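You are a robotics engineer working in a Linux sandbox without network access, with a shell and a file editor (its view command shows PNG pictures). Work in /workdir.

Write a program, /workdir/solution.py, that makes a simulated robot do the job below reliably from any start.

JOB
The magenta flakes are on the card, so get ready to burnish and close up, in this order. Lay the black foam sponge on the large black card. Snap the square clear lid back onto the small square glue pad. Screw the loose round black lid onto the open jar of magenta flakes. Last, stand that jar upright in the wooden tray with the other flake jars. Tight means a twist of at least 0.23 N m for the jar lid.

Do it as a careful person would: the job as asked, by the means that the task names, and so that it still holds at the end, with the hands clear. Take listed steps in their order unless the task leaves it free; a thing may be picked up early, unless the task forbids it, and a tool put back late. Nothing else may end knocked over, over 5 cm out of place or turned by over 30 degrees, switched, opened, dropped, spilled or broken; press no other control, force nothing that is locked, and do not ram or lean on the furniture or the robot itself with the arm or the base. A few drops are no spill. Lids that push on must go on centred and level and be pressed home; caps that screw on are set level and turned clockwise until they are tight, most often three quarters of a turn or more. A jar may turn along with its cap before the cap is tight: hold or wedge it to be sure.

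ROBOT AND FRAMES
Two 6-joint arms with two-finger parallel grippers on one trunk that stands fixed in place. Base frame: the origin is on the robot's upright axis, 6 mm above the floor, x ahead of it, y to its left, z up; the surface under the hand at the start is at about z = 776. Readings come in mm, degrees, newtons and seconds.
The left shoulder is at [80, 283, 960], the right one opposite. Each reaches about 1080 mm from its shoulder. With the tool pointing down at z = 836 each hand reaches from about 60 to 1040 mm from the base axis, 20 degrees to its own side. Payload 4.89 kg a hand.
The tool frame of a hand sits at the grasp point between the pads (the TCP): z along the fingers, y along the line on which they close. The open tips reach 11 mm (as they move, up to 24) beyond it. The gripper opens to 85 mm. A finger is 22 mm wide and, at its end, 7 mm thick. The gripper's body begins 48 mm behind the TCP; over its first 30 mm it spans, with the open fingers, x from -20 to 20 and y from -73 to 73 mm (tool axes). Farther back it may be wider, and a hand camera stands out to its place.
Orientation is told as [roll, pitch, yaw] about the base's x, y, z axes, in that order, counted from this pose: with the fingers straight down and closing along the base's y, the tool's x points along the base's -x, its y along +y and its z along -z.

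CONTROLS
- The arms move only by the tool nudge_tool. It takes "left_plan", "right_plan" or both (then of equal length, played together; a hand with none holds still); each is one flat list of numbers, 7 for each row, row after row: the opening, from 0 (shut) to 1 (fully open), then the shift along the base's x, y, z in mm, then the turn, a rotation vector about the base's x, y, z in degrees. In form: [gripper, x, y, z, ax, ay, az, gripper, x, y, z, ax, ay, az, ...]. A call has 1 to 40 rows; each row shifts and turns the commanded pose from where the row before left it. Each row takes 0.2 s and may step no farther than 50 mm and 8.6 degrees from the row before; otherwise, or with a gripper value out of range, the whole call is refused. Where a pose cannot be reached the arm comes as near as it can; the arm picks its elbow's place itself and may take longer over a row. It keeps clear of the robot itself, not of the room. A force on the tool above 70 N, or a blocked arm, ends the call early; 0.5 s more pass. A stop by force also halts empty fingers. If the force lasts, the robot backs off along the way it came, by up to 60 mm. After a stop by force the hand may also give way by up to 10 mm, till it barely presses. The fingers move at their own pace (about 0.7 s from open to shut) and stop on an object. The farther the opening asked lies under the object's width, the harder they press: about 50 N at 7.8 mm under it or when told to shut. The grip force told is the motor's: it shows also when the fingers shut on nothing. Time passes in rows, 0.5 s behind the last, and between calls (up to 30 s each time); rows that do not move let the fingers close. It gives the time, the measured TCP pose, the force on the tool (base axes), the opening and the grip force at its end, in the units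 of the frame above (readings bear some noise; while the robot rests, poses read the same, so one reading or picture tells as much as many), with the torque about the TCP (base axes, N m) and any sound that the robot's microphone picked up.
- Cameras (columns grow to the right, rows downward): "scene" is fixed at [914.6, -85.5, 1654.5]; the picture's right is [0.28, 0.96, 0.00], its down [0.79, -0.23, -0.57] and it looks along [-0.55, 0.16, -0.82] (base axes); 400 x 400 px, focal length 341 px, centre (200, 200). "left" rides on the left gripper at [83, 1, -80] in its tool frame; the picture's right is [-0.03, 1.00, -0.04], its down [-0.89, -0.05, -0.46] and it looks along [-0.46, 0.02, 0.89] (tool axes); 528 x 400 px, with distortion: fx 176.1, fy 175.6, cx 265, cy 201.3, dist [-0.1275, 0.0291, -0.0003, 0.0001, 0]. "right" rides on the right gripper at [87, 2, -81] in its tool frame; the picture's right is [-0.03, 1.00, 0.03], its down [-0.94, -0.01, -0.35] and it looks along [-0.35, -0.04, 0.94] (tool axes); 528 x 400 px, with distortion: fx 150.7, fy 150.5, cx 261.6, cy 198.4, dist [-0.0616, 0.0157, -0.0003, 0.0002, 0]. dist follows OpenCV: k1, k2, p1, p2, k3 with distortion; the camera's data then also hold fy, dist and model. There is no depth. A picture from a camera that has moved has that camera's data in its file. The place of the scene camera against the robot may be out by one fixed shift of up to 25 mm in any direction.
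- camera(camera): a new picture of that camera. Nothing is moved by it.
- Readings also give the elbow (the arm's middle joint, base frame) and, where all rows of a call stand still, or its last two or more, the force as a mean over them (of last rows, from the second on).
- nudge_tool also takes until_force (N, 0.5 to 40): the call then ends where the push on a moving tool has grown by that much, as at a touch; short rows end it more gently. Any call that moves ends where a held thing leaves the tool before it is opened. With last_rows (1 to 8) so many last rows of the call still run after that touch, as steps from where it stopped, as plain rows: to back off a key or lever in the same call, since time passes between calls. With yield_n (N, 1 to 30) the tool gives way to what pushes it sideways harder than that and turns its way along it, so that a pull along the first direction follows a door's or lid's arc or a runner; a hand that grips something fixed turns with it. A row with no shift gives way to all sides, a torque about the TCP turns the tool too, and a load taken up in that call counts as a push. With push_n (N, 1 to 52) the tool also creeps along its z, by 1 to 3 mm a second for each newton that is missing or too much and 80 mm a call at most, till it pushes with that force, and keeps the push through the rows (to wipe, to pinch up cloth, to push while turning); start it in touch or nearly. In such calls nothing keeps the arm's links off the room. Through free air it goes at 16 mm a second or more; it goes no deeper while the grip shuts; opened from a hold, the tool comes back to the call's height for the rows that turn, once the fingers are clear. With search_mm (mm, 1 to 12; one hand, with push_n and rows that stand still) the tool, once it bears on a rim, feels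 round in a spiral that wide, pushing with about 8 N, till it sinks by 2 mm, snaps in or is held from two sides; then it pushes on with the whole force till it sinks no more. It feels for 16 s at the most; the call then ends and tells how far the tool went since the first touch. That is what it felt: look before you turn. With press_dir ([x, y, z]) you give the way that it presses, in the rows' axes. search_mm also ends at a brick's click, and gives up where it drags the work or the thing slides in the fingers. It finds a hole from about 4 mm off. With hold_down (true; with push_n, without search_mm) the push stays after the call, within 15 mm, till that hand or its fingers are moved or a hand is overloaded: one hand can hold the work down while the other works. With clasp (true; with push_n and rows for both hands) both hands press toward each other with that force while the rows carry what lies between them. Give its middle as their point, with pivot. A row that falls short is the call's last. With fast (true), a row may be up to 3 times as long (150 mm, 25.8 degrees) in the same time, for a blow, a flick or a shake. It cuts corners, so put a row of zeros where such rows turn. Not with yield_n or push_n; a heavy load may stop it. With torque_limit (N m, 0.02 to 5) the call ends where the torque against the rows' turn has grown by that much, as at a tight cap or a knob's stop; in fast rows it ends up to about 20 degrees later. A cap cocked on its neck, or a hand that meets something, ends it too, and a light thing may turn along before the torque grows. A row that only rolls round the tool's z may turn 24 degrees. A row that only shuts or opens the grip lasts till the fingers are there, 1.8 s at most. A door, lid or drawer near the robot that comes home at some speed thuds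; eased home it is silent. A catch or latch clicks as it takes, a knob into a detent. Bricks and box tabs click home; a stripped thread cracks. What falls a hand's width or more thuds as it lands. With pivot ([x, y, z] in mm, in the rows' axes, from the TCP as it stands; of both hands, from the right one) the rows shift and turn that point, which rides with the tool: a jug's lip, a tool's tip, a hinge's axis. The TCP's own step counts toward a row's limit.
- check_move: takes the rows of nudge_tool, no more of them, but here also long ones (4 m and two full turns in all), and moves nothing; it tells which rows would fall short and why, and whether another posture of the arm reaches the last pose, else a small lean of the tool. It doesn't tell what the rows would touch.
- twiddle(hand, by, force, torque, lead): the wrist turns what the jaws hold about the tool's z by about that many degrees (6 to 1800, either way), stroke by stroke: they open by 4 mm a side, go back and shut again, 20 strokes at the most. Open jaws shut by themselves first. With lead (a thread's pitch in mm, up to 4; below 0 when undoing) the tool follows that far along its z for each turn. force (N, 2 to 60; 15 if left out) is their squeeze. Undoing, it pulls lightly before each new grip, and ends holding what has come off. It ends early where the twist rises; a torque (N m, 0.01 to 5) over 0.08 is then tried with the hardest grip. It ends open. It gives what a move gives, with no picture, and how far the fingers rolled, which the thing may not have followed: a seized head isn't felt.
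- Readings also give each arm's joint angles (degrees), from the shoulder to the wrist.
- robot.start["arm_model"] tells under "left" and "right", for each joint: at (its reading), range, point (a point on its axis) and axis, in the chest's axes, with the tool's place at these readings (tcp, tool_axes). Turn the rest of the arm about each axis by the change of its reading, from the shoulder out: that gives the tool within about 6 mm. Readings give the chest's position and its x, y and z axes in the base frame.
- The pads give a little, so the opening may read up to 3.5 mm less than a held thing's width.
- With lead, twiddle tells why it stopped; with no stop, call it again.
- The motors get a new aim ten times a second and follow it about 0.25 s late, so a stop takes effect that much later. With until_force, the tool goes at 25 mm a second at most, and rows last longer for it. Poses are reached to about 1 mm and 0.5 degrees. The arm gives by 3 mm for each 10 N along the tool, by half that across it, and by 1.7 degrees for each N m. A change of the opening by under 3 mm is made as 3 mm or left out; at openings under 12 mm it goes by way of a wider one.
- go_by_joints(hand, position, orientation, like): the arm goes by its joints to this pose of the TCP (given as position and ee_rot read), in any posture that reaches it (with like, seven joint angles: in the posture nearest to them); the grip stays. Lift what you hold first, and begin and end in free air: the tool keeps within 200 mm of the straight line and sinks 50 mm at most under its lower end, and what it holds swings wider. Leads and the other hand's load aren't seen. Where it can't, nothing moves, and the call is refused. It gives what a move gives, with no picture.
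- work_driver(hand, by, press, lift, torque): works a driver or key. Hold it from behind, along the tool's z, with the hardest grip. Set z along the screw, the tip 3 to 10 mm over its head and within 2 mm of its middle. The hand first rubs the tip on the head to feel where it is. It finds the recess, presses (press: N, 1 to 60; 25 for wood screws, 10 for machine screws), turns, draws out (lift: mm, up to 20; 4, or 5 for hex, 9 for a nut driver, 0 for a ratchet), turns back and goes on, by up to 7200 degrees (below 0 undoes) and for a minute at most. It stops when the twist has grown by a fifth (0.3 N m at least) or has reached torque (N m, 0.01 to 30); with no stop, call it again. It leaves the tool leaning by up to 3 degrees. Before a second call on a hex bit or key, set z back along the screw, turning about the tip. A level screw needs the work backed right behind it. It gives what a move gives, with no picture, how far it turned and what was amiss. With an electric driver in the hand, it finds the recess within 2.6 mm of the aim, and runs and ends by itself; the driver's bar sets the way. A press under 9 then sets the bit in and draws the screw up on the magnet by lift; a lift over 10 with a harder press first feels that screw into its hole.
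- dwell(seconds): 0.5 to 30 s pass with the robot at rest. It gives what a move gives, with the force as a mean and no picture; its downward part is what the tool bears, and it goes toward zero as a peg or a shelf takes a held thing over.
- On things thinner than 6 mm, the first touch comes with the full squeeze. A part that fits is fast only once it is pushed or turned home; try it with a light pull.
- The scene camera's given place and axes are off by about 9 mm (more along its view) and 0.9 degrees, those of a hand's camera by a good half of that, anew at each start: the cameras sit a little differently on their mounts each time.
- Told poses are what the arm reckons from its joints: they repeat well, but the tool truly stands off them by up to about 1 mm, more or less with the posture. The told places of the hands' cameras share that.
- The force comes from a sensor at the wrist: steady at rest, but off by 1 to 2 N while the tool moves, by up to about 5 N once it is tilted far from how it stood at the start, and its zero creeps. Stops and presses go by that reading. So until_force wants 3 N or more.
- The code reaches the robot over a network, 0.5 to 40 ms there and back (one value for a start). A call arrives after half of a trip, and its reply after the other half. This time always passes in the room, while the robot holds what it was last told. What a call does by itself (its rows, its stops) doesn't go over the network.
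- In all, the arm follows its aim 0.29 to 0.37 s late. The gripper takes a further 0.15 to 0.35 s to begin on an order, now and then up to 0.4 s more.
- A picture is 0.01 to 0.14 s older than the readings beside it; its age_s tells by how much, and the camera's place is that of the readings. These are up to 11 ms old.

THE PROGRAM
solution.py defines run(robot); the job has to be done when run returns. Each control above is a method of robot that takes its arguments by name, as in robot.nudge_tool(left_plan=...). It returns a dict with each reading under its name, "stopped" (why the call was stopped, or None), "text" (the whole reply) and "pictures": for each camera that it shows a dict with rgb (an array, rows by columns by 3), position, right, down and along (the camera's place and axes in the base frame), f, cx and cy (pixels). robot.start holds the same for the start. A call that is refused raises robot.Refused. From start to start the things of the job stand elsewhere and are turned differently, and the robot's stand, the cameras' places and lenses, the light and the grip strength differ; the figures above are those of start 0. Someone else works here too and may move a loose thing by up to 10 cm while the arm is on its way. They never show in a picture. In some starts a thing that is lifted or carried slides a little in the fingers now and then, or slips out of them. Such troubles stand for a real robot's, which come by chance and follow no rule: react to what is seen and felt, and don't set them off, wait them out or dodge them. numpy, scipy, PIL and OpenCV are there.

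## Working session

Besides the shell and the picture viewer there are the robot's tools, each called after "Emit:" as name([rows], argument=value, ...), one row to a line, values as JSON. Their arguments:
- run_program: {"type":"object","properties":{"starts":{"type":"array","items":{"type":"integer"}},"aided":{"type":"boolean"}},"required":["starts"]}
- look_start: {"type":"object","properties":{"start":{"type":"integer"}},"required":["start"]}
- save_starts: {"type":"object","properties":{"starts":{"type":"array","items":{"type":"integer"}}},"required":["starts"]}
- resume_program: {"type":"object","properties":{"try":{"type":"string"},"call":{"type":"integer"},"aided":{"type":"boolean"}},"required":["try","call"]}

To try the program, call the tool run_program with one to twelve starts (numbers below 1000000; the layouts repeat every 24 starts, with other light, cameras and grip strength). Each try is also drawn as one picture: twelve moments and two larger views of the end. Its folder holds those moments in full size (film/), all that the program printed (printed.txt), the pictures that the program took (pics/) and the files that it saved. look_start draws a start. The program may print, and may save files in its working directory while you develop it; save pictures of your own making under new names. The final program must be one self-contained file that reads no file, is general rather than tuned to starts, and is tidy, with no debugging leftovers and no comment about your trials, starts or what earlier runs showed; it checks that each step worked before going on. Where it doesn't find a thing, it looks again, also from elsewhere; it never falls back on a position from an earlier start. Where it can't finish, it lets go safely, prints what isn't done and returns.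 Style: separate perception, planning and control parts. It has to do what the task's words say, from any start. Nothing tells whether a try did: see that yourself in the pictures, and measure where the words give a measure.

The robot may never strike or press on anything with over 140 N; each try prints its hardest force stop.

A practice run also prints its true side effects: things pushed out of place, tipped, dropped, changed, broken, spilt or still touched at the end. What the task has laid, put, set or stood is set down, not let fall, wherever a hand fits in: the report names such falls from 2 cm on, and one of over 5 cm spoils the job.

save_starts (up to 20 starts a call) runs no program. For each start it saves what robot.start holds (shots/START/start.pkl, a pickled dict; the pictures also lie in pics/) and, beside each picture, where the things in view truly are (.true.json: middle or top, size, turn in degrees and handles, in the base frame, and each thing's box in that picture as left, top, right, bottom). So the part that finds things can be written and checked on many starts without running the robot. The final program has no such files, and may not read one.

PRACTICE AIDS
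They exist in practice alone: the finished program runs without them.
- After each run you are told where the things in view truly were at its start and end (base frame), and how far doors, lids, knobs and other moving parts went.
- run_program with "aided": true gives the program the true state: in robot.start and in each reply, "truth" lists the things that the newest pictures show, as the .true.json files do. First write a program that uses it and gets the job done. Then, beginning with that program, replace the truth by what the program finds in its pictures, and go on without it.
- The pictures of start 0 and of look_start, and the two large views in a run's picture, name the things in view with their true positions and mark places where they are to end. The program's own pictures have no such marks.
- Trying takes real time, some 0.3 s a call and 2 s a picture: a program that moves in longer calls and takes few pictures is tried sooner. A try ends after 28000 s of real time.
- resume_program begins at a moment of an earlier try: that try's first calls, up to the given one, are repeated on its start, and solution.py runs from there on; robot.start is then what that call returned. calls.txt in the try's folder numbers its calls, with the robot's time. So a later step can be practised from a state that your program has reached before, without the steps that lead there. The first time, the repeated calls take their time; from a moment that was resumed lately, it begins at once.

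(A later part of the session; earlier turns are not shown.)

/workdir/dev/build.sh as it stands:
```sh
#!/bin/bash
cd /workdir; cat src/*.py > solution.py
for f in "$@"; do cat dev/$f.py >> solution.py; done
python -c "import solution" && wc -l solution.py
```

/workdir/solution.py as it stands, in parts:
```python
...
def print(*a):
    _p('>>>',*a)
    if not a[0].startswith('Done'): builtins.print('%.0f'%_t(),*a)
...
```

Emit:
run_program(starts=[51,60,61,62,63,64,65,66,67,75], aided=true)

```text
start 51: the program ran to its end; ended at 539 s after 297 calls; force stops 0; side effects: none; picture: runs/027_start51/film.png
truly, at the start (base frame, mm): burnishing sponge middle [774.0, 223.0, 798.0]; large black card middle [623.0, -62.0, 785.0], its own corners [[509.0, 77.0, 785.0], [520.0, -209.0, 785.0], [736.0, -201.0, 786.0], [725.0, 85.0, 786.0]], 100% lying open; mini stamp pad middle [357.0, -140.0, 790.0], turned -60.0 degrees; magenta flake jar middle [318.0, 5.0, 796.0], turned -76.0 degrees; jar lid middle [338.0, 164.0, 810.0], turned -151.0 degrees; soft mop brush middle [540.0, 360.0, 791.0], turned -171.0 degrees; jar lid middle [334.0, 110.0, 810.0], turned 134.0 degrees; green flake jar middle [338.0, 164.0, 800.0], turned -151.0 degrees; gold flake jar middle [334.0, 110.0, 800.0], turned 134.0 degrees; pen cap middle [623.0, -321.0, 791.0], turned -97.0 degrees; ring stamp middle [605.0, 365.0, 807.0], turned -86.0 degrees; paper sheet middle [644.0, -33.0, 785.0], its own corners [[529.0, 101.0, 785.0], [544.0, -178.0, 785.0], [759.0, -167.0, 785.0], [745.0, 112.0, 785.0]], 100% lying open; small non-stick sheet middle [783.0, -350.0, 785.0], its own corners [[825.0, -264.0, 785.0], [689.0, -328.0, 785.0], [741.0, -436.0, 785.0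], [876.0, -372.0, 785.0]], 100% lying open; paper sheet middle [653.0, -34.0, 785.0], its own corners [[538.0, 100.0, 785.0], [553.0, -179.0, 785.0], [768.0, -168.0, 788.0], [754.0, 111.0, 785.0]], 100% lying open; glue pen middle [575.0, -314.0, 791.0], turned -97.0 degrees; blister tray middle [767.0, 220.0, 794.0], turned -81.0 degrees
truly, at the end (base frame, mm): burnishing sponge middle [622.0, -65.0, 798.0]; large black card middle [623.0, -62.0, 785.0], its own corners [[509.0, 77.0, 785.0], [520.0, -209.0, 785.0], [736.0, -201.0, 786.0], [725.0, 85.0, 786.0]], 100% lying open; mini stamp pad middle [358.0, -140.0, 790.0], turned -60.0 degrees; wooden jar tray top [284.0, 141.0, 787.0], turned 176.0 degrees; card blank middle [567.0, -617.0, 783.0], its own corners [[492.0, -565.0, 783.0], [493.0, -670.0, 783.0], [641.0, -669.0, 783.0], [640.0, -564.0, 783.0]], 100% lying open; small dish middle [630.0, 589.0, 797.0], turned -141.0 degrees; card blank middle [566.0, -747.0, 783.0], its own corners [[498.0, -687.0, 783.0], [486.0, -791.0, 783.0], [633.0, -808.0, 783.0], [645.0, -704.0, 783.0]], 100% lying open; heart stamp middle [640.0, 434.0, 807.0], turned -62.0 degrees; jar lid middle [677.0, 492.0, 806.0], turned -52.0 degrees; soft mop brush middle [540.0, 360.0, 791.0], turned -171.0 degrees; ring stamp middle [605.0, 365.0, 807.0], turned -86.0 degrees; dial middle [734.0, 647.0, 830.0], turned to 0.0 degrees (shut 0.0, open 355.0); card blank middle [565.0, -882.0, 783.0], its own corners [[491.0, -829.0, 783.0], [490.0, -934.0, 783.0], [638.0, -936.0, 783.0], [639.0, -831.0, 783.0]], 100% lying open; kitchen timer middle [734.0, 647.0, 800.0], turned -68.0 degrees; glue pen middle [575.0, -314.0, 791.0], turned -97.0 degrees; kitchen scale middle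 [653.0, 820.0, 792.0], turned -90.0 degrees
truly, parts that move: window box lid turns from 0 (shut) to 170 (open) degrees: -0 at the start, -0 to -0 on the way, -0 at the end; box dust tab turns from 95 (shut) to 0 (open) degrees: 0 at the start, 0 to 0 on the way, 0 at the end; box flap turns from 0 (shut) to 150 (open) degrees: 88 at the start, 88 to 88 on the way, 88 at the end; dial turns from 0 (shut) to 355 (open) degrees: 0 at the start, 0 to 0 on the way, 0 at the end; kitchen scale tare button slides from 0 (shut) to 2 (open) mm: -0 at the start, -0 to -0 on the way, -0 at the end; heat tool switch slides from 0 (shut) to 14 (open) mm: 0 at the start, 0 to 0 on the way, 0 at the end
438 The jar's lid is turned to 0.40 N m.
539 The job is done.

start 60: the program ran to its end; ended at 562 s after 308 calls; force stops 0; side effects: none; picture: runs/027_start60/film.png
truly, at the start (base frame, mm): burnishing sponge middle [817.0, 241.0, 789.0]; large black card middle [648.0, -34.0, 776.0], its own corners [[544.0, 112.0, 776.0], [536.0, -174.0, 776.0], [752.0, -180.0, 776.0], [760.0, 106.0, 776.0]], 100% lying open; mini stamp pad middle [339.0, 58.0, 781.0], turned 62.0 degrees; magenta flake jar middle [374.0, -83.0, 787.0], turned -39.0 degrees; wooden jar tray top [434.0, 344.0, 777.0], turned -172.0 degrees; ring stamp middle [677.0, 311.0, 798.0], turned -91.0 degrees; soft mop brush middle [593.0, 392.0, 782.0], turned -175.0 degrees; heart stamp middle [670.0, 422.0, 798.0], turned -79.0 degrees; jar lid middle [490.0, 325.0, 800.0], turned 146.0 degrees; pen cap middle [632.0, -292.0, 782.0], turned -101.0 degrees; jar lid middle [482.0, 378.0, 800.0], turned -139.0 degrees; glue pen middle [584.0, -282.0, 781.0], turned -101.0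 degrees; jar lid middle [438.0, 317.0, 800.0], turned 171.0 degrees; silver flake jar middle [438.0, 317.0, 791.0], turned 171.0 degrees; star stamp middle [801.0, 405.0, 798.0], turned -118.0 degrees; small non-stick sheet middle [790.0, -332.0, 775.0], its own corners [[837.0, -248.0, 775.0], [698.0, -304.0, 775.0], [742.0, -415.0, 775.0], [882.0, -359.0, 775.0]], 100% lying open
truly, at the end (base frame, mm): burnishing sponge middle [647.0, -34.0, 789.0]; large black card middle [648.0, -34.0, 776.0], its own corners [[544.0, 112.0, 776.0], [536.0, -174.0, 776.0], [752.0, -180.0, 776.0], [760.0, 106.0, 776.0]], 100% lying open; mini stamp pad middle [340.0, 59.0, 781.0], turned 62.0 degrees; wooden jar tray top [435.0, 344.0, 777.0], turned -172.0 degrees; card blank middle [557.0, -585.0, 773.0], its own corners [[486.0, -528.0, 773.0], [480.0, -633.0, 773.0], [628.0, -641.0, 773.0], [634.0, -536.0, 773.0]], 100% lying open; card blank middle [548.0, -714.0, 773.0], its own corners [[484.0, -649.0, 773.0], [466.0, -753.0, 773.0], [611.0, -779.0, 773.0], [630.0, -676.0, 773.0]], 100% lying open; jar lid middle [482.0, 378.0, 800.0], turned -139.0 degrees; jar lid middle [396.0, 352.0, 801.0], turned -109.0 degrees; wooden jar tray middle [435.0, 344.0, 782.0], turned -172.0 degrees; jar lid middle [438.0, 317.0, 800.0], turned 171.0 degrees; jar lid middle [490.0, 325.0, 800.0], turned 146.0 degrees; small dish middle [689.0, 612.0, 788.0], turned -142.0 degrees; card blank middle [538.0, -849.0, 773.0], its own corners [[468.0, -791.0, 773.0], [460.0, -896.0, 773.0], [608.0, -907.0, 773.0], [616.0, -802.0, 773.0]], 100% lying open; soft mop brush middle [593.0, 392.0, 782.0], turned -175.0 degrees; kitchen scale tare button middle [645.0, 795.0, 792.0], slid to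 -0.0 (shut 0.0, open 2.0); heart stamp middle [670.0, 422.0, 798.0], turned -79.0 degrees
truly, parts that move: window box lid turns from 0 (shut) to 170 (open) degrees: -0 at the start, -0 to -0 on the way, -0 at the end; box flap turns from 0 (shut) to 150 (open) degrees: 88 at the start, 88 to 88 on the way, 88 at the end; box dust tab turns from 95 (shut) to 0 (open) degrees: 0 at the start, 0 to 0 on the way, 0 at the end; kitchen scale tare button slides from 0 (shut) to 2 (open) mm: -0 at the start, -0 to -0 on the way, -0 at the end; heat tool switch slides from 0 (shut) to 14 (open) mm: 0 at the start, 0 to 0 on the way, 0 at the end; dial turns from 0 (shut) to 355 (open) degrees: 0 at the start, 0 to 0 on the way, 0 at the end; embosser lever turns from -14 (shut) to 1 (open) degrees: -14 at the start, -14 to -14 on the way, -14 at the end
460 The jar's lid is turned to 0.42 N m.
562 The job is done.

start 61: the program ran to its end; ended at 551 s after 316 calls; force stops 0; side effects: none; picture: runs/027_start61/film.png
truly, at the start (base frame, mm): burnishing sponge middle [880.0, 251.0, 806.0]; large black card middle [755.0, -47.0, 793.0], its own corners [[630.0, 81.0, 793.0], [666.0, -203.0, 792.0], [880.0, -175.0, 793.0], [844.0, 108.0, 793.0]], 100% lying open; mini stamp pad middle [393.0, -131.0, 797.0], turned -17.0 degrees; magenta flake jar middle [572.0, -86.0, 803.0], turned 16.0 degrees; wooden jar tray top [476.0, 310.0, 794.0], turned -12.0 degrees; pad lid middle [514.0, -301.0, 796.0], turned -113.0 degrees; jar lid middle [481.0, 336.0, 817.0], turned -29.0 degrees; glue pen middle [730.0, -302.0, 798.0], turned -92.0 degrees; jar lid middle [511.0, -70.0, 795.0], turned -87.0 degrees; jar lid middle [420.0, 294.0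, 817.0], turned 21.0 degrees; jar lid middle [430.0, 346.0, 817.0], turned -54.0 degrees; silver flake jar middle [481.0, 336.0, 807.0], turned -29.0 degrees; wooden jar tray middle [476.0, 310.0, 799.0], turned -12.0 degrees; pen cap middle [779.0, -305.0, 799.0], turned -92.0 degrees; soft mop brush middle [633.0, 366.0, 798.0], turned -4.0 degrees; ring stamp middle [759.0, 337.0, 814.0], turned -19.0 degrees
truly, at the end (base frame, mm): burnishing sponge middle [755.0, -46.0, 806.0]; large black card middle [755.0, -47.0, 793.0], its own corners [[630.0, 81.0, 793.0], [666.0, -203.0, 792.0], [880.0, -175.0, 793.0], [844.0, 108.0, 793.0]], 100% lying open; mini stamp pad middle [442.0, -217.0, 797.0], turned -13.0 degrees; wooden jar tray top [476.0, 310.0, 794.0], turned -12.0 degrees; jar lid middle [430.0, 346.0, 817.0], turned -54.0 degrees; jar lid middle [481.0, 336.0, 817.0], turned -29.0 degrees; small dish middle [690.0, 592.0, 805.0], turned -129.0 degrees; jar lid middle [420.0, 294.0, 817.0], turned 21.0 degrees; wooden jar tray middle [476.0, 310.0, 799.0], turned -12.0 degrees; jar lid middle [511.0, 290.0, 817.0], turned -97.0 degrees; heart stamp middle [706.0, 443.0, 814.0], turned -78.0 degrees; soft mop brush middle [633.0, 366.0, 798.0], turned -4.0 degrees; card blank middle [750.0, -605.0, 790.0], its own corners [[671.0, -560.0, 790.0], [681.0, -664.0, 790.0], [829.0, -650.0, 790.0], [818.0, -545.0, 790.0]], 100% lying open; jar lid middle [754.0, 496.0, 813.0], turned -41.0 degrees; pad lid middle [442.0, -217.0, 802.0], turned -104.0 degrees; kitchen scale middle [705.0, 835.0, 799.0], turned -84.0 degrees
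truly, parts that move: window box lid turns from 0 (shut) to 170 (open) degrees: -0 at the start, -0 to -0 on the way, -0 at the end; box dust tab turns from 95 (shut) to 0 (open) degrees: 0 at the start, 0 to 0 on the way, 0 at the end; box flap turns from 0 (shut) to 150 (open) degrees: 88 at the start, 88 to 88 on the way, 88 at the end; kitchen scale tare button slides from 0 (shut) to 2 (open) mm: -0 at the start, -0 to -0 on the way, -0 at the end; heat tool switch slides from 0 (shut) to 14 (open) mm: 0 at the start, 0 to 0 on the way, 0 at the end
454 The jar's lid is turned to 0.40 N m.
551 The job is done.

start 62: the program ran to its end; ended at 527 s after 299 calls; force stops 0; side effects: none; picture: runs/027_start62/film.png
truly, at the start (base frame, mm): burnishing sponge middle [802.0, 286.0, 793.0]; large black card middle [673.0, -10.0, 780.0], its own corners [[549.0, 120.0, 780.0], [582.0, -164.0, 780.0], [796.0, -140.0, 781.0], [764.0, 144.0, 780.0]], 100% lying open; mini stamp pad middle [336.0, -330.0, 785.0], turned -130.0 degrees; magenta flake jar middle [461.0, 225.0, 791.0], turned 98.0 degrees; wooden jar tray top [423.0, 447.0, 781.0], turned -1.0 degrees; ring stamp middle [636.0, 357.0, 802.0], turned -48.0 degrees; heart stamp middle [709.0, 435.0, 802.0], turned -54.0 degrees; blister tray middle [795.0, 283.0, 788.0], turned -76.0 degrees; star stamp middle [767.0, 491.0, 802.0], turned -81.0 degrees; soft mop brush middle [558.0, 405.0, 786.0], turned -168.0 degrees; jar lid middle [668.0, 530.0, 801.0], turned -38.0 degrees; empty jar middle [668.0, 530.0, 791.0], turned -38.0 degrees; box dust tab middle [900.0, 350.0, 795.0], turned to 0.0 degrees (shut 95.0, open 0.0); glue pen middle [645.0, -264.0, 786.0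], turned -93.0 degrees; pen cap middle [693.0, -268.0, 786.0], turned -93.0 degrees; pad lid middle [440.0, -265.0, 784.0], turned -104.0 degrees
truly, at the end (base frame, mm): burnishing sponge middle [672.0, -10.0, 793.0]; large black card middle [673.0, -10.0, 780.0], its own corners [[549.0, 120.0, 780.0], [582.0, -164.0, 780.0], [796.0, -140.0, 781.0], [764.0, 144.0, 780.0]], 100% lying open; mini stamp pad middle [334.0, -330.0, 785.0], turned -130.0 degrees; wooden jar tray top [423.0, 447.0, 781.0], turned -1.0 degrees; jar lid middle [423.0, 474.0, 805.0], turned -18.0 degrees; jar lid middle [371.0, 475.0, 805.0], turned -43.0 degrees; jar lid middle [461.0, 433.0, 805.0], turned -80.0 degrees; wooden jar tray middle [423.0, 447.0, 786.0], turned -1.0 degrees; jar lid middle [370.0, 421.0, 805.0], turned 32.0 degrees; small dish middle [636.0, 636.0, 792.0], turned -65.0 degrees; jar lid middle [668.0, 530.0, 801.0], turned -38.0 degrees; card blank middle [660.0, -567.0, 778.0], its own corners [[582.0, -521.0, 778.0], [591.0, -626.0, 778.0], [738.0, -614.0, 778.0], [730.0, -509.0, 778.0]], 100% lying open; pad lid middle [334.0, -330.0, 789.0], turned -131.0 degrees; soft mop brush middle [558.0, 405.0, 786.0], turned -168.0 degrees; empty jar middle [668.0, 530.0, 791.0], turned -38.0 degrees; card blank middle [669.0, -697.0, 778.0], its own corners [[597.0, -642.0, 778.0], [593.0, -747.0, 778.0], [741.0, -753.0, 778.0], [745.0, -648.0, 778.0]], 100% lying open
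truly, parts that move: box dust tab turns from 95 (shut) to 0 (open) degrees: 0 at the start, 0 to 0 on the way, 0 at the end; box flap turns from 0 (shut) to 150 (open) degrees: 88 at the start, 88 to 88 on the way, 88 at the end; window box lid turns from 0 (shut) to 170 (open) degrees: -0 at the start, -0 to -0 on the way, -0 at the end; kitchen scale tare button slides from 0 (shut) to 2 (open) mm: -0 at the start, -0 to -0 on the way, -0 at the end; heat tool switch slides from 0 (shut) to 14 (open) mm: 0 at the start, 0 to 0 on the way, 0 at the end; dial turns from 0 (shut) to 355 (open) degrees: 0 at the start, 0 to 0 on the way, 0 at the end
425 The jar's lid is turned to 0.41 N m.
527 The job is done.

start 63: the program ran to its end; ended at 546 s after 300 calls; force stops 0; side effects: none; picture: runs/027_start63/film.png
truly, at the start (base frame, mm): burnishing sponge middle [762.0, 290.0, 796.0]; large black card middle [610.0, 5.0, 783.0], its own corners [[497.0, 145.0, 783.0], [506.0, -141.0, 782.0], [722.0, -134.0, 783.0], [713.0, 152.0, 783.0]], 100% lying open; mini stamp pad middle [371.0, -298.0, 787.0], turned -67.0 degrees; wooden jar tray top [338.0, 361.0, 784.0], turned 164.0 degrees; soft mop brush middle [529.0, 428.0, 788.0], turned -172.0 degrees; ring stamp middle [583.0, 437.0, 804.0], turned -29.0 degrees; jar lid middle [395.0, 373.0, 807.0], turned -163.0 degrees; jar lid middle [381.0, 321.0, 807.0], turned 122.0 degrees; heart stamp middle [635.0, 482.0, 804.0], turned -159.0 degrees; jar lid middle [331.0, 335.0, 807.0], turned 147.0 degrees; star stamp middle [722.0, 405.0, 804.0], turned -95.0 degrees; silver flake jar middle [331.0, 335.0, 797.0], turned 147.0 degrees; wooden jar tray middle [338.0, 361.0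, 789.0], turned 164.0 degrees; glue pen middle [561.0, -246.0, 788.0], turned -98.0 degrees; jar lid middle [652.0, 542.0, 803.0], turned -131.0 degrees; pen cap middle [608.0, -253.0, 788.0], turned -98.0 degrees
truly, at the end (base frame, mm): burnishing sponge middle [607.0, 2.0, 796.0]; large black card middle [610.0, 5.0, 783.0], its own corners [[497.0, 145.0, 783.0], [506.0, -141.0, 782.0], [722.0, -134.0, 783.0], [713.0, 152.0, 783.0]], 100% lying open; mini stamp pad middle [370.0, -298.0, 787.0], turned -67.0 degrees; wooden jar tray top [338.0, 361.0, 784.0], turned 164.0 degrees; card blank middle [551.0, -549.0, 780.0], its own corners [[477.0, -497.0, 780.0], [477.0, -602.0, 780.0], [625.0, -602.0, 780.0], [625.0, -497.0, 780.0]], 100% lying open; card blank middle [550.0, -679.0, 780.0], its own corners [[483.0, -618.0, 780.0], [470.0, -723.0, 780.0], [617.0, -740.0, 780.0], [629.0, -636.0, 780.0]], 100% lying open; jar lid middle [395.0, 373.0, 807.0], turned -163.0 degrees; small dish middle [612.0, 654.0, 794.0], turned -85.0 degrees; jar lid middle [302.0, 384.0, 807.0], turned -74.0 degrees; ring stamp middle [583.0, 437.0, 804.0], turned -29.0 degrees; soft mop brush middle [529.0, 428.0, 788.0], turned -172.0 degrees; jar lid middle [652.0, 542.0, 803.0], turned -131.0 degrees; wooden jar tray middle [338.0, 361.0, 789.0], turned 164.0 degrees; heart stamp middle [635.0, 482.0, 804.0], turned -159.0 degrees; empty jar middle [652.0, 542.0, 793.0], turned -131.0 degrees; jar lid middle [331.0, 335.0, 807.0], turned 147.0 degrees
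truly, parts that move: window box lid turns from 0 (shut) to 170 (open) degrees: -0 at the start, -0 to -0 on the way, -0 at the end; box flap turns from 0 (shut) to 150 (open) degrees: 88 at the start, 88 to 88 on the way, 88 at the end; box dust tab turns from 95 (shut) to 0 (open) degrees: 0 at the start, 0 to 0 on the way, 0 at the end; heat tool switch slides from 0 (shut) to 14 (open) mm: 0 at the start, 0 to 0 on the way, 0 at the end; dial turns from 0 (shut) to 355 (open) degrees: 0 at the start, 0 to 0 on the way, 0 at the end; embosser lever turns from -14 (shut) to 1 (open) degrees: -14 at the start, -14 to -14 on the way, -14 at the end
445 The jar's lid is turned to 0.38 N m.
546 The job is done.

start 64: the program ran to its end; ended at 541 s after 296 calls; force stops 0; side effects: none; picture: runs/027_start64/film.png
truly, at the start (base frame, mm): burnishing sponge middle [751.0, 314.0, 796.0]; large black card middle [613.0, 22.0, 783.0], its own corners [[493.0, 155.0, 783.0], [517.0, -130.0, 783.0], [732.0, -112.0, 783.0], [709.0, 173.0, 783.0]], 100% lying open; mini stamp pad middle [271.0, -169.0, 788.0], turned -154.0 degrees; magenta flake jar middle [451.0, 4.0, 794.0], turned -122.0 degrees; wooden jar tray top [303.0, 224.0, 784.0], turned -94.0 degrees; glue pen middle [577.0, -232.0, 789.0], turned -95.0 degrees; pen cap middle [625.0, -237.0, 789.0], turned -95.0 degrees; pad lid middle [355.0, -225.0, 786.0], turned -73.0 degrees; ring stamp middle [588.0, 407.0, 805.0], turned -43.0 degrees; soft mop brush middle [511.0, 440.0, 789.0], turned -169.0 degrees; jar lid middle [368.0, 10.0, 786.0], turned -90.0 degrees; paper sheet middle [633.0, 52.0, 782.0], its own corners [[512.0, 181.0, 782.0], [540.0, -97.0, 782.0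], [754.0, -76.0, 782.0], [727.0, 202.0, 782.0]], 100% lying open; heart stamp middle [599.0, 464.0, 805.0], turned -140.0 degrees; paper sheet middle [642.0, 52.0, 783.0], its own corners [[521.0, 180.0, 783.0], [549.0, -98.0, 783.0], [763.0, -77.0, 786.0], [736.0, 201.0, 783.0]], 100% lying open; blister tray middle [744.0, 311.0, 791.0], turned -78.0 degrees; small non-stick sheet middle [786.0, -258.0, 782.0], its own corners [[824.0, -170.0, 782.0], [692.0, -241.0, 782.0], [748.0, -346.0, 782.0], [881.0, -276.0, 782.0]], 100% lying open
truly, at the end (base frame, mm): burnishing sponge middle [613.0, 19.0, 796.0]; large black card middle [613.0, 22.0, 783.0], its own corners [[493.0, 155.0, 783.0], [517.0, -130.0, 783.0], [732.0, -112.0, 783.0], [709.0, 173.0, 783.0]], 100% lying open; mini stamp pad middle [271.0, -169.0, 788.0], turned -154.0 degrees; wooden jar tray top [303.0, 224.0, 784.0], turned -94.0 degrees; card blank middle [583.0, -535.0, 781.0], its own corners [[506.0, -487.0, 781.0], [512.0, -592.0, 781.0], [660.0, -584.0, 781.0], [654.0, -479.0, 781.0]], 100% lying open; card blank middle [588.0, -665.0, 781.0], its own corners [[518.0, -608.0, 781.0], [511.0, -712.0, 781.0], [658.0, -723.0, 781.0], [666.0, -618.0, 781.0]], 100% lying open; jar lid middle [619.0, 569.0, 804.0], turned -103.0 degrees; soft mop brush middle [511.0, 440.0, 789.0], turned -169.0 degrees; heart stamp middle [599.0, 464.0, 805.0], turned -140.0 degrees; ring stamp middle [588.0, 407.0, 805.0], turned -43.0 degrees; card blank middle [593.0, -800.0, 781.0], its own corners [[517.0, -750.0, 781.0], [521.0, -855.0, 781.0], [669.0, -850.0, 781.0], [665.0, -745.0, 781.0]], 100% lying open; jar lid middle [333.0, 274.0, 808.0], turned -136.0 degrees; jar lid middle [280.0, 278.0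, 808.0], turned -61.0 degrees; jar lid middle [330.0, 222.0, 808.0], turned -111.0 degrees; wooden jar tray middle [303.0, 224.0, 789.0], turned -94.0 degrees; glue pen middle [577.0, -232.0, 789.0], turned -95.0 degrees
truly, parts that move: window box lid turns from 0 (shut) to 170 (open) degrees: -0 at the start, -0 to -0 on the way, -0 at the end; box flap turns from 0 (shut) to 150 (open) degrees: 88 at the start, 88 to 88 on the way, 88 at the end; box dust tab turns from 95 (shut) to 0 (open) degrees: 0 at the start, 0 to 0 on the way, 0 at the end; dial turns from 0 (shut) to 355 (open) degrees: 0 at the start, 0 to 0 on the way, 0 at the end; heat tool switch slides from 0 (shut) to 14 (open) mm: 0 at the start, 0 to 0 on the way, 0 at the end
444 The jar's lid is turned to 0.40 N m.
541 The job is done.

start 65: the program ran to its end; ended at 544 s after 302 calls; force stops 0; side effects: none; picture: runs/027_start65/film.png
truly, at the start (base frame, mm): burnishing sponge middle [825.0, 190.0, 789.0]; large black card middle [658.0, -86.0, 776.0], its own corners [[553.0, 59.0, 776.0], [547.0, -227.0, 775.0], [763.0, -231.0, 776.0], [769.0, 55.0, 776.0]], 100% lying open; mini stamp pad middle [318.0, -196.0, 780.0], turned -173.0 degrees; magenta flake jar middle [359.0, 171.0, 786.0], turned -60.0 degrees; wooden jar tray top [473.0, 371.0, 777.0], turned 36.0 degrees; jar lid middle [447.0, 319.0, 800.0], turned 69.0 degrees; soft mop brush middle [599.0, 340.0, 781.0], turned -175.0 degrees; green flake jar middle [447.0, 319.0, 790.0], turned 69.0 degrees; jar lid middle [457.0, 393.0, 800.0], turned 19.0 degrees; pen cap middle [643.0, -345.0, 781.0], turned -101.0 degrees; jar lid middle [415.0, 363.0, 800.0], turned -6.0 degrees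; glue pen middle [596.0, -335.0, 781.0], turned -101.0 degrees; ring stamp middle [666.0, 344.0, 797.0], turned -35.0 degrees; wooden jar tray middle [473.0, 371.0, 782.0], turned 36.0 degrees; silver flake jar middle [457.0, 393.0, 790.0], turned 19.0 degrees; paper sheet middle [690.0, -59.0, 775.0], its own corners [[583.0, 81.0, 775.0], [581.0, -199.0, 775.0], [797.0, -199.0, 778.0], [798.0, 80.0, 775.0]], 100% lying open
truly, at the end (base frame, mm): burnishing sponge middle [660.0, -89.0, 789.0]; large black card middle [658.0, -86.0, 776.0], its own corners [[553.0, 59.0, 776.0], [547.0, -227.0, 775.0], [763.0, -231.0, 776.0], [769.0, 55.0, 776.0]], 100% lying open; mini stamp pad middle [319.0, -196.0, 780.0], turned -173.0 degrees; wooden jar tray top [473.0, 371.0, 777.0], turned 36.0 degrees; card blank middle [571.0, -637.0, 773.0], its own corners [[499.0, -581.0, 773.0], [494.0, -686.0, 773.0], [642.0, -693.0, 773.0], [647.0, -588.0, 773.0]], 100% lying open; jar lid middle [457.0, 393.0, 800.0], turned 19.0 degrees; jar lid middle [415.0, 363.0, 800.0], turned -6.0 degrees; jar lid middle [512.0, 383.0, 800.0], turned -90.0 degrees; card blank middle [562.0, -767.0, 773.0], its own corners [[498.0, -702.0, 773.0], [480.0, -806.0, 773.0], [626.0, -831.0, 773.0], [644.0, -728.0, 773.0]], 100% lying open; wooden jar tray middle [473.0, 371.0, 782.0], turned 36.0 degrees; jar lid middle [447.0, 319.0, 800.0], turned 69.0 degrees; small dish middle [693.0, 555.0, 787.0], turned -41.0 degrees; glue pen middle [596.0, -335.0, 781.0], turned -101.0 degrees; card blank middle [554.0, -902.0, 773.0], its own corners [[483.0, -844.0, 773.0], [476.0, -949.0, 773.0], [624.0, -959.0, 773.0], [631.0, -854.0, 773.0]], 100% lying open; soft mop brush middle [599.0,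 340.0, 781.0], turned -175.0 degrees; pen cap middle [643.0, -345.0, 781.0], turned -101.0 degrees
truly, parts that move: box dust tab turns from 95 (shut) to 0 (open) degrees: 0 at the start, 0 to 0 on the way, 0 at the end; window box lid turns from 0 (shut) to 170 (open) degrees: -0 at the start, -0 to -0 on the way, -0 at the end; box flap turns from 0 (shut) to 150 (open) degrees: 88 at the start, 88 to 88 on the way, 88 at the end; kitchen scale tare button slides from 0 (shut) to 2 (open) mm: -0 at the start, -0 to -0 on the way, -0 at the end
446 The jar's lid is turned to 0.38 N m.
544 The job is done.

start 66: the program ran to its end; ended at 555 s after 310 calls; force stops 0; side effects: none; picture: runs/027_start66/film.png
truly, at the start (base frame, mm): burnishing sponge middle [772.0, 398.0, 791.0]; large black card middle [665.0, 93.0, 778.0], its own corners [[532.0, 214.0, 778.0], [585.0, -67.0, 778.0], [797.0, -27.0, 778.0], [744.0, 254.0, 778.0]], 100% lying open; mini stamp pad middle [358.0, -213.0, 783.0], turned 129.0 degrees; magenta flake jar middle [439.0, 154.0, 789.0], turned -144.0 degrees; wooden jar tray top [387.0, 379.0, 779.0], turned 162.0 degrees; ring stamp middle [607.0, 422.0, 799.0], turned -39.0 degrees; soft mop brush middle [520.0, 498.0, 783.0], turned -164.0 degrees; jar lid middle [445.0, 388.0, 802.0], turned -165.0 degrees; heart stamp middle [609.0, 583.0, 799.0], turned -74.0 degrees; jar lid middle [428.0, 337.0, 802.0], turned 120.0 degrees; gold flake jar middle [428.0, 337.0, 793.0], turned 120.0 degrees; blister tray middle [765.0, 395.0, 786.0], turned -72.0 degrees; star stamp middle [737.0, 566.0, 799.0], turned -94.0 degrees; jar lid middle [379.0, 353.0, 802.0], turned 145.0 degrees; wooden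 jar tray middle [387.0, 379.0, 784.0], turned 162.0 degrees; glue pen middle [655.0, -162.0, 783.0], turned -89.0 degrees
truly, at the end (base frame, mm): burnishing sponge middle [665.0, 91.0, 791.0]; large black card middle [665.0, 93.0, 778.0], its own corners [[532.0, 214.0, 778.0], [585.0, -67.0, 778.0], [797.0, -27.0, 778.0], [744.0, 254.0, 778.0]], 100% lying open; mini stamp pad middle [337.0, -150.0, 783.0], turned 129.0 degrees; wooden jar tray top [388.0, 379.0, 779.0], turned 162.0 degrees; soft mop brush middle [520.0, 498.0, 783.0], turned -164.0 degrees; jar lid middle [353.0, 403.0, 802.0], turned -84.0 degrees; heart stamp middle [609.0, 583.0, 799.0], turned -74.0 degrees; jar lid middle [445.0, 388.0, 802.0], turned -165.0 degrees; jar lid middle [619.0, 649.0, 798.0], turned -120.0 degrees; small dish middle [565.0, 736.0, 790.0], turned -129.0 degrees; wooden jar tray middle [388.0, 379.0, 784.0], turned 162.0 degrees; jar lid middle [379.0, 353.0, 802.0], turned 145.0 degrees; jar lid middle [428.0, 337.0, 802.0], turned 120.0 degrees; ring stamp middle [607.0, 422.0, 799.0], turned -39.0 degrees; dial middle [572.0, 836.0, 823.0], turned to 0.0 degrees (shut 0.0, open 355.0); kitchen timer middle [572.0, 836.0, 792.0], turned -90.0 degrees
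truly, parts that move: window box lid turns from 0 (shut) to 170 (open) degrees: -0 at the start, -0 to -0 on the way, -0 at the end; box dust tab turns from 95 (shut) to 0 (open) degrees: 0 at the start, 0 to 0 on the way, 0 at the end; box flap turns from 0 (shut) to 150 (open) degrees: 88 at the start, 88 to 88 on the way, 88 at the end; dial turns from 0 (shut) to 355 (open) degrees: 0 at the start, 0 to 0 on the way, 0 at the end; heat tool switch slides from 0 (shut) to 14 (open) mm: 0 at the start, 0 to 0 on the way, 0 at the end; embosser lever turns from -14 (shut) to 1 (open) degrees: -14 at the start, -14 to -14 on the way, -14 at the end
455 The jar's lid is turned to 0.38 N m.
555 The job is done.

start 67: the program ran to its end; ended at 527 s after 299 calls; force stops 0; side effects: none; picture: runs/027_start67/film.png
truly, at the start (base frame, mm): burnishing sponge middle [841.0, 282.0, 805.0]; large black card middle [731.0, -22.0, 792.0], its own corners [[600.0, 99.0, 792.0], [650.0, -182.0, 792.0], [863.0, -144.0, 793.0], [812.0, 138.0, 792.0]], 100% lying open; mini stamp pad middle [416.0, -181.0, 797.0], turned 129.0 degrees; magenta flake jar middle [450.0, 50.0, 803.0], turned -107.0 degrees; wooden jar tray top [493.0, 224.0, 793.0], turned -66.0 degrees; glue pen middle [720.0, -278.0, 798.0], turned -89.0 degrees; pen cap middle [768.0, -278.0, 798.0], turned -89.0 degrees; pad lid middle [506.0, -283.0, 796.0], turned -131.0 degrees; ring stamp middle [664.0, 303.0, 814.0], turned -62.0 degrees; star stamp middle [713.0, 409.0, 814.0], turned -31.0 degrees; heart stamp middle [664.0, 440.0, 814.0], turned -133.0 degrees; soft mop brush middle [588.0, 384.0, 798.0], turned -2.0 degrees; jar lid middle [496.0, 283.0, 817.0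], turned -108.0 degrees; jar lid middle [690.0, 521.0, 813.0], turned -108.0 degrees; jar lid middle [517.0, 235.0, 817.0], turned -83.0 degrees; blister tray middle [834.0, 278.0, 800.0], turned -72.0 degrees
truly, at the end (base frame, mm): burnishing sponge middle [732.0, -22.0, 805.0]; large black card middle [731.0, -22.0, 792.0], its own corners [[600.0, 99.0, 792.0], [650.0, -182.0, 792.0], [863.0, -144.0, 793.0], [812.0, 138.0, 792.0]], 100% lying open; mini stamp pad middle [416.0, -181.0, 797.0], turned 129.0 degrees; wooden jar tray top [493.0, 224.0, 793.0], turned -66.0 degrees; small dish middle [642.0, 624.0, 804.0], turned -76.0 degrees; kitchen scale middle [588.0, 813.0, 798.0], turned -82.0 degrees; jar lid middle [690.0, 521.0, 813.0], turned -108.0 degrees; heart stamp middle [664.0, 440.0, 814.0], turned -133.0 degrees; soft mop brush middle [588.0, 384.0, 798.0], turned -2.0 degrees; jar lid middle [496.0, 283.0, 817.0], turned -108.0 degrees; jar lid middle [447.0, 261.0, 817.0], turned -33.0 degrees; card blank middle [755.0, -579.0, 790.0], its own corners [[674.0, -539.0, 790.0], [689.0, -642.0, 790.0], [836.0, -620.0, 790.0], [820.0, -517.0, 790.0]], 100% lying open; star stamp middle [713.0, 409.0, 814.0], turned -31.0 degrees; jar lid middle [517.0, 235.0, 817.0], turned -83.0 degrees; wooden jar tray middle [493.0, 224.0, 798.0], turned -66.0 degrees; card blank middle [772.0, -708.0, 790.0], its own corners [[697.0, -658.0, 790.0], [700.0, -763.0, 790.0], [848.0, -759.0, 790.0], [845.0, -654.0, 790.0]], 100% lying open
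truly, parts that move: window box lid turns from 0 (shut) to 170 (open) degrees: -0 at the start, -0 to -0 on the way, -0 at the end; box dust tab turns from 95 (shut) to 0 (open) degrees: 0 at the start, 0 to 0 on the way, 0 at the end; box flap turns from 0 (shut) to 150 (open) degrees: 88 at the start, 88 to 88 on the way, 88 at the end; kitchen scale tare button slides from 0 (shut) to 2 (open) mm: -0 at the start, -0 to -0 on the way, -0 at the end; dial turns from 0 (shut) to 355 (open) degrees: 0 at the start, 0 to 0 on the way, 0 at the end; heat tool switch slides from 0 (shut) to 14 (open) mm: 0 at the start, 0 to 0 on the way, 0 at the end
431 The jar's lid is turned to 0.38 N m.
527 The job is done.

start 75: the program ran to its end; ended at 537 s after 290 calls; force stops 0; side effects: none; picture: runs/027_start75/film.png
truly, at the start (base frame, mm): burnishing sponge middle [774.0, 223.0, 798.0]; large black card middle [623.0, -62.0, 785.0], its own corners [[509.0, 77.0, 785.0], [520.0, -209.0, 785.0], [736.0, -201.0, 786.0], [725.0, 85.0, 786.0]], 100% lying open; mini stamp pad middle [357.0, -140.0, 790.0], turned -60.0 degrees; magenta flake jar middle [318.0, 5.0, 796.0], turned -76.0 degrees; wooden jar tray top [284.0, 141.0, 787.0], turned 176.0 degrees; glue pen middle [575.0, -314.0, 791.0], turned -97.0 degrees; pen cap middle [623.0, -321.0, 791.0], turned -97.0 degrees; small non-stick sheet middle [783.0, -350.0, 785.0], its own corners [[825.0, -263.0, 785.0], [690.0, -328.0, 785.0], [741.0, -436.0, 785.0], [877.0, -372.0, 785.0]], 100% lying open; pad lid middle [377.0, -311.0, 789.0], turned -47.0 degrees; jar lid middle [338.0, 164.0, 810.0], turned -151.0 degrees; jar lid middle [334.0, 110.0, 810.0], turned 134.0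 degrees; soft mop brush middle [540.0, 360.0, 791.0], turned -171.0 degrees; green flake jar middle [338.0, 164.0, 800.0], turned -151.0 degrees; gold flake jar middle [334.0, 110.0, 800.0], turned 134.0 degrees; paper sheet middle [644.0, -33.0, 785.0], its own corners [[529.0, 101.0, 785.0], [544.0, -178.0, 785.0], [759.0, -166.0, 785.0], [745.0, 113.0, 785.0]], 100% lying open; paper sheet middle [653.0, -34.0, 785.0], its own corners [[538.0, 100.0, 785.0], [553.0, -179.0, 785.0], [768.0, -167.0, 788.0], [754.0, 112.0, 785.0]], 100% lying open
truly, at the end (base frame, mm): burnishing sponge middle [624.0, -64.0, 798.0]; large black card middle [623.0, -62.0, 785.0], its own corners [[509.0, 77.0, 785.0], [520.0, -209.0, 785.0], [736.0, -201.0, 786.0], [725.0, 85.0, 786.0]], 100% lying open; mini stamp pad middle [358.0, -140.0, 790.0], turned -60.0 degrees; wooden jar tray top [284.0, 141.0, 787.0], turned 176.0 degrees; card blank middle [567.0, -617.0, 783.0], its own corners [[493.0, -565.0, 783.0], [493.0, -670.0, 783.0], [641.0, -669.0, 783.0], [641.0, -564.0, 783.0]], 100% lying open; small dish middle [630.0, 590.0, 797.0], turned -141.0 degrees; card blank middle [566.0, -747.0, 783.0], its own corners [[499.0, -686.0, 783.0], [487.0, -791.0, 783.0], [634.0, -808.0, 783.0], [646.0, -703.0, 783.0]], 100% lying open; heart stamp middle [640.0, 434.0, 807.0], turned -62.0 degrees; soft mop brush middle [540.0, 360.0, 791.0], turned -171.0 degrees; ring stamp middle [605.0, 365.0, 807.0], turned -86.0 degrees; card blank middle [565.0, -882.0, 783.0], its own corners [[492.0, -829.0, 783.0], [491.0, -934.0, 783.0], [639.0, -935.0, 783.0], [640.0, -830.0, 783.0]], 100% lying open; glue pen middle [575.0, -314.0, 791.0], turned -97.0 degrees; pen cap middle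 [623.0, -321.0, 791.0], turned -97.0 degrees; star stamp middle [730.0, 422.0, 807.0], turned -45.0 degrees
truly, parts that move: window box lid turns from 0 (shut) to 170 (open) degrees: -0 at the start, -0 to -0 on the way, -0 at the end; box dust tab turns from 95 (shut) to 0 (open) degrees: 0 at the start, 0 to 0 on the way, 0 at the end; box flap turns from 0 (shut) to 150 (open) degrees: 88 at the start, 88 to 88 on the way, 88 at the end; dial turns from 0 (shut) to 355 (open) degrees: 0 at the start, 0 to 0 on the way, 0 at the end; kitchen scale tare button slides from 0 (shut) to 2 (open) mm: -0 at the start, -0 to -0 on the way, -0 at the end; heat tool switch slides from 0 (shut) to 14 (open) mm: 0 at the start, 0 to 0 on the way, 0 at the end
439 The jar's lid is turned to 0.39 N m.
537 The job is done.
```

```bash
cd /workdir && cp -r src dev/src_v4 && dev/build.sh && (python -m pyflakes solution.py || true) && python - <<'E'
import ast,re
src=open('solution.py').read()
t=ast.parse(src)
names=[]
for n in ast.walk(t):
    if isinstance(n,(ast.FunctionDef,ast.ClassDef)): names.append(n.name)
for n in t.body:
    if isinstance(n,ast.Assign):
        for x in ast.walk(n.targets[0]):
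            if isinstance(x,ast.Name): names.append(x.id)
    if isinstance(n,(ast.Import,ast.ImportFrom)):
        names+= [a.asname or a.name for a in n.names]
for n in names:
    if len(re.findall(r'\b'+n+r'\b',src))<2: print('unused',n)
print(max(len(l) for l in src.splitlines()), 'truth' in src, 'open(' in src)
E
```

```text
1478 solution.py
120 False False
python3.13: No module named pyflakes
```

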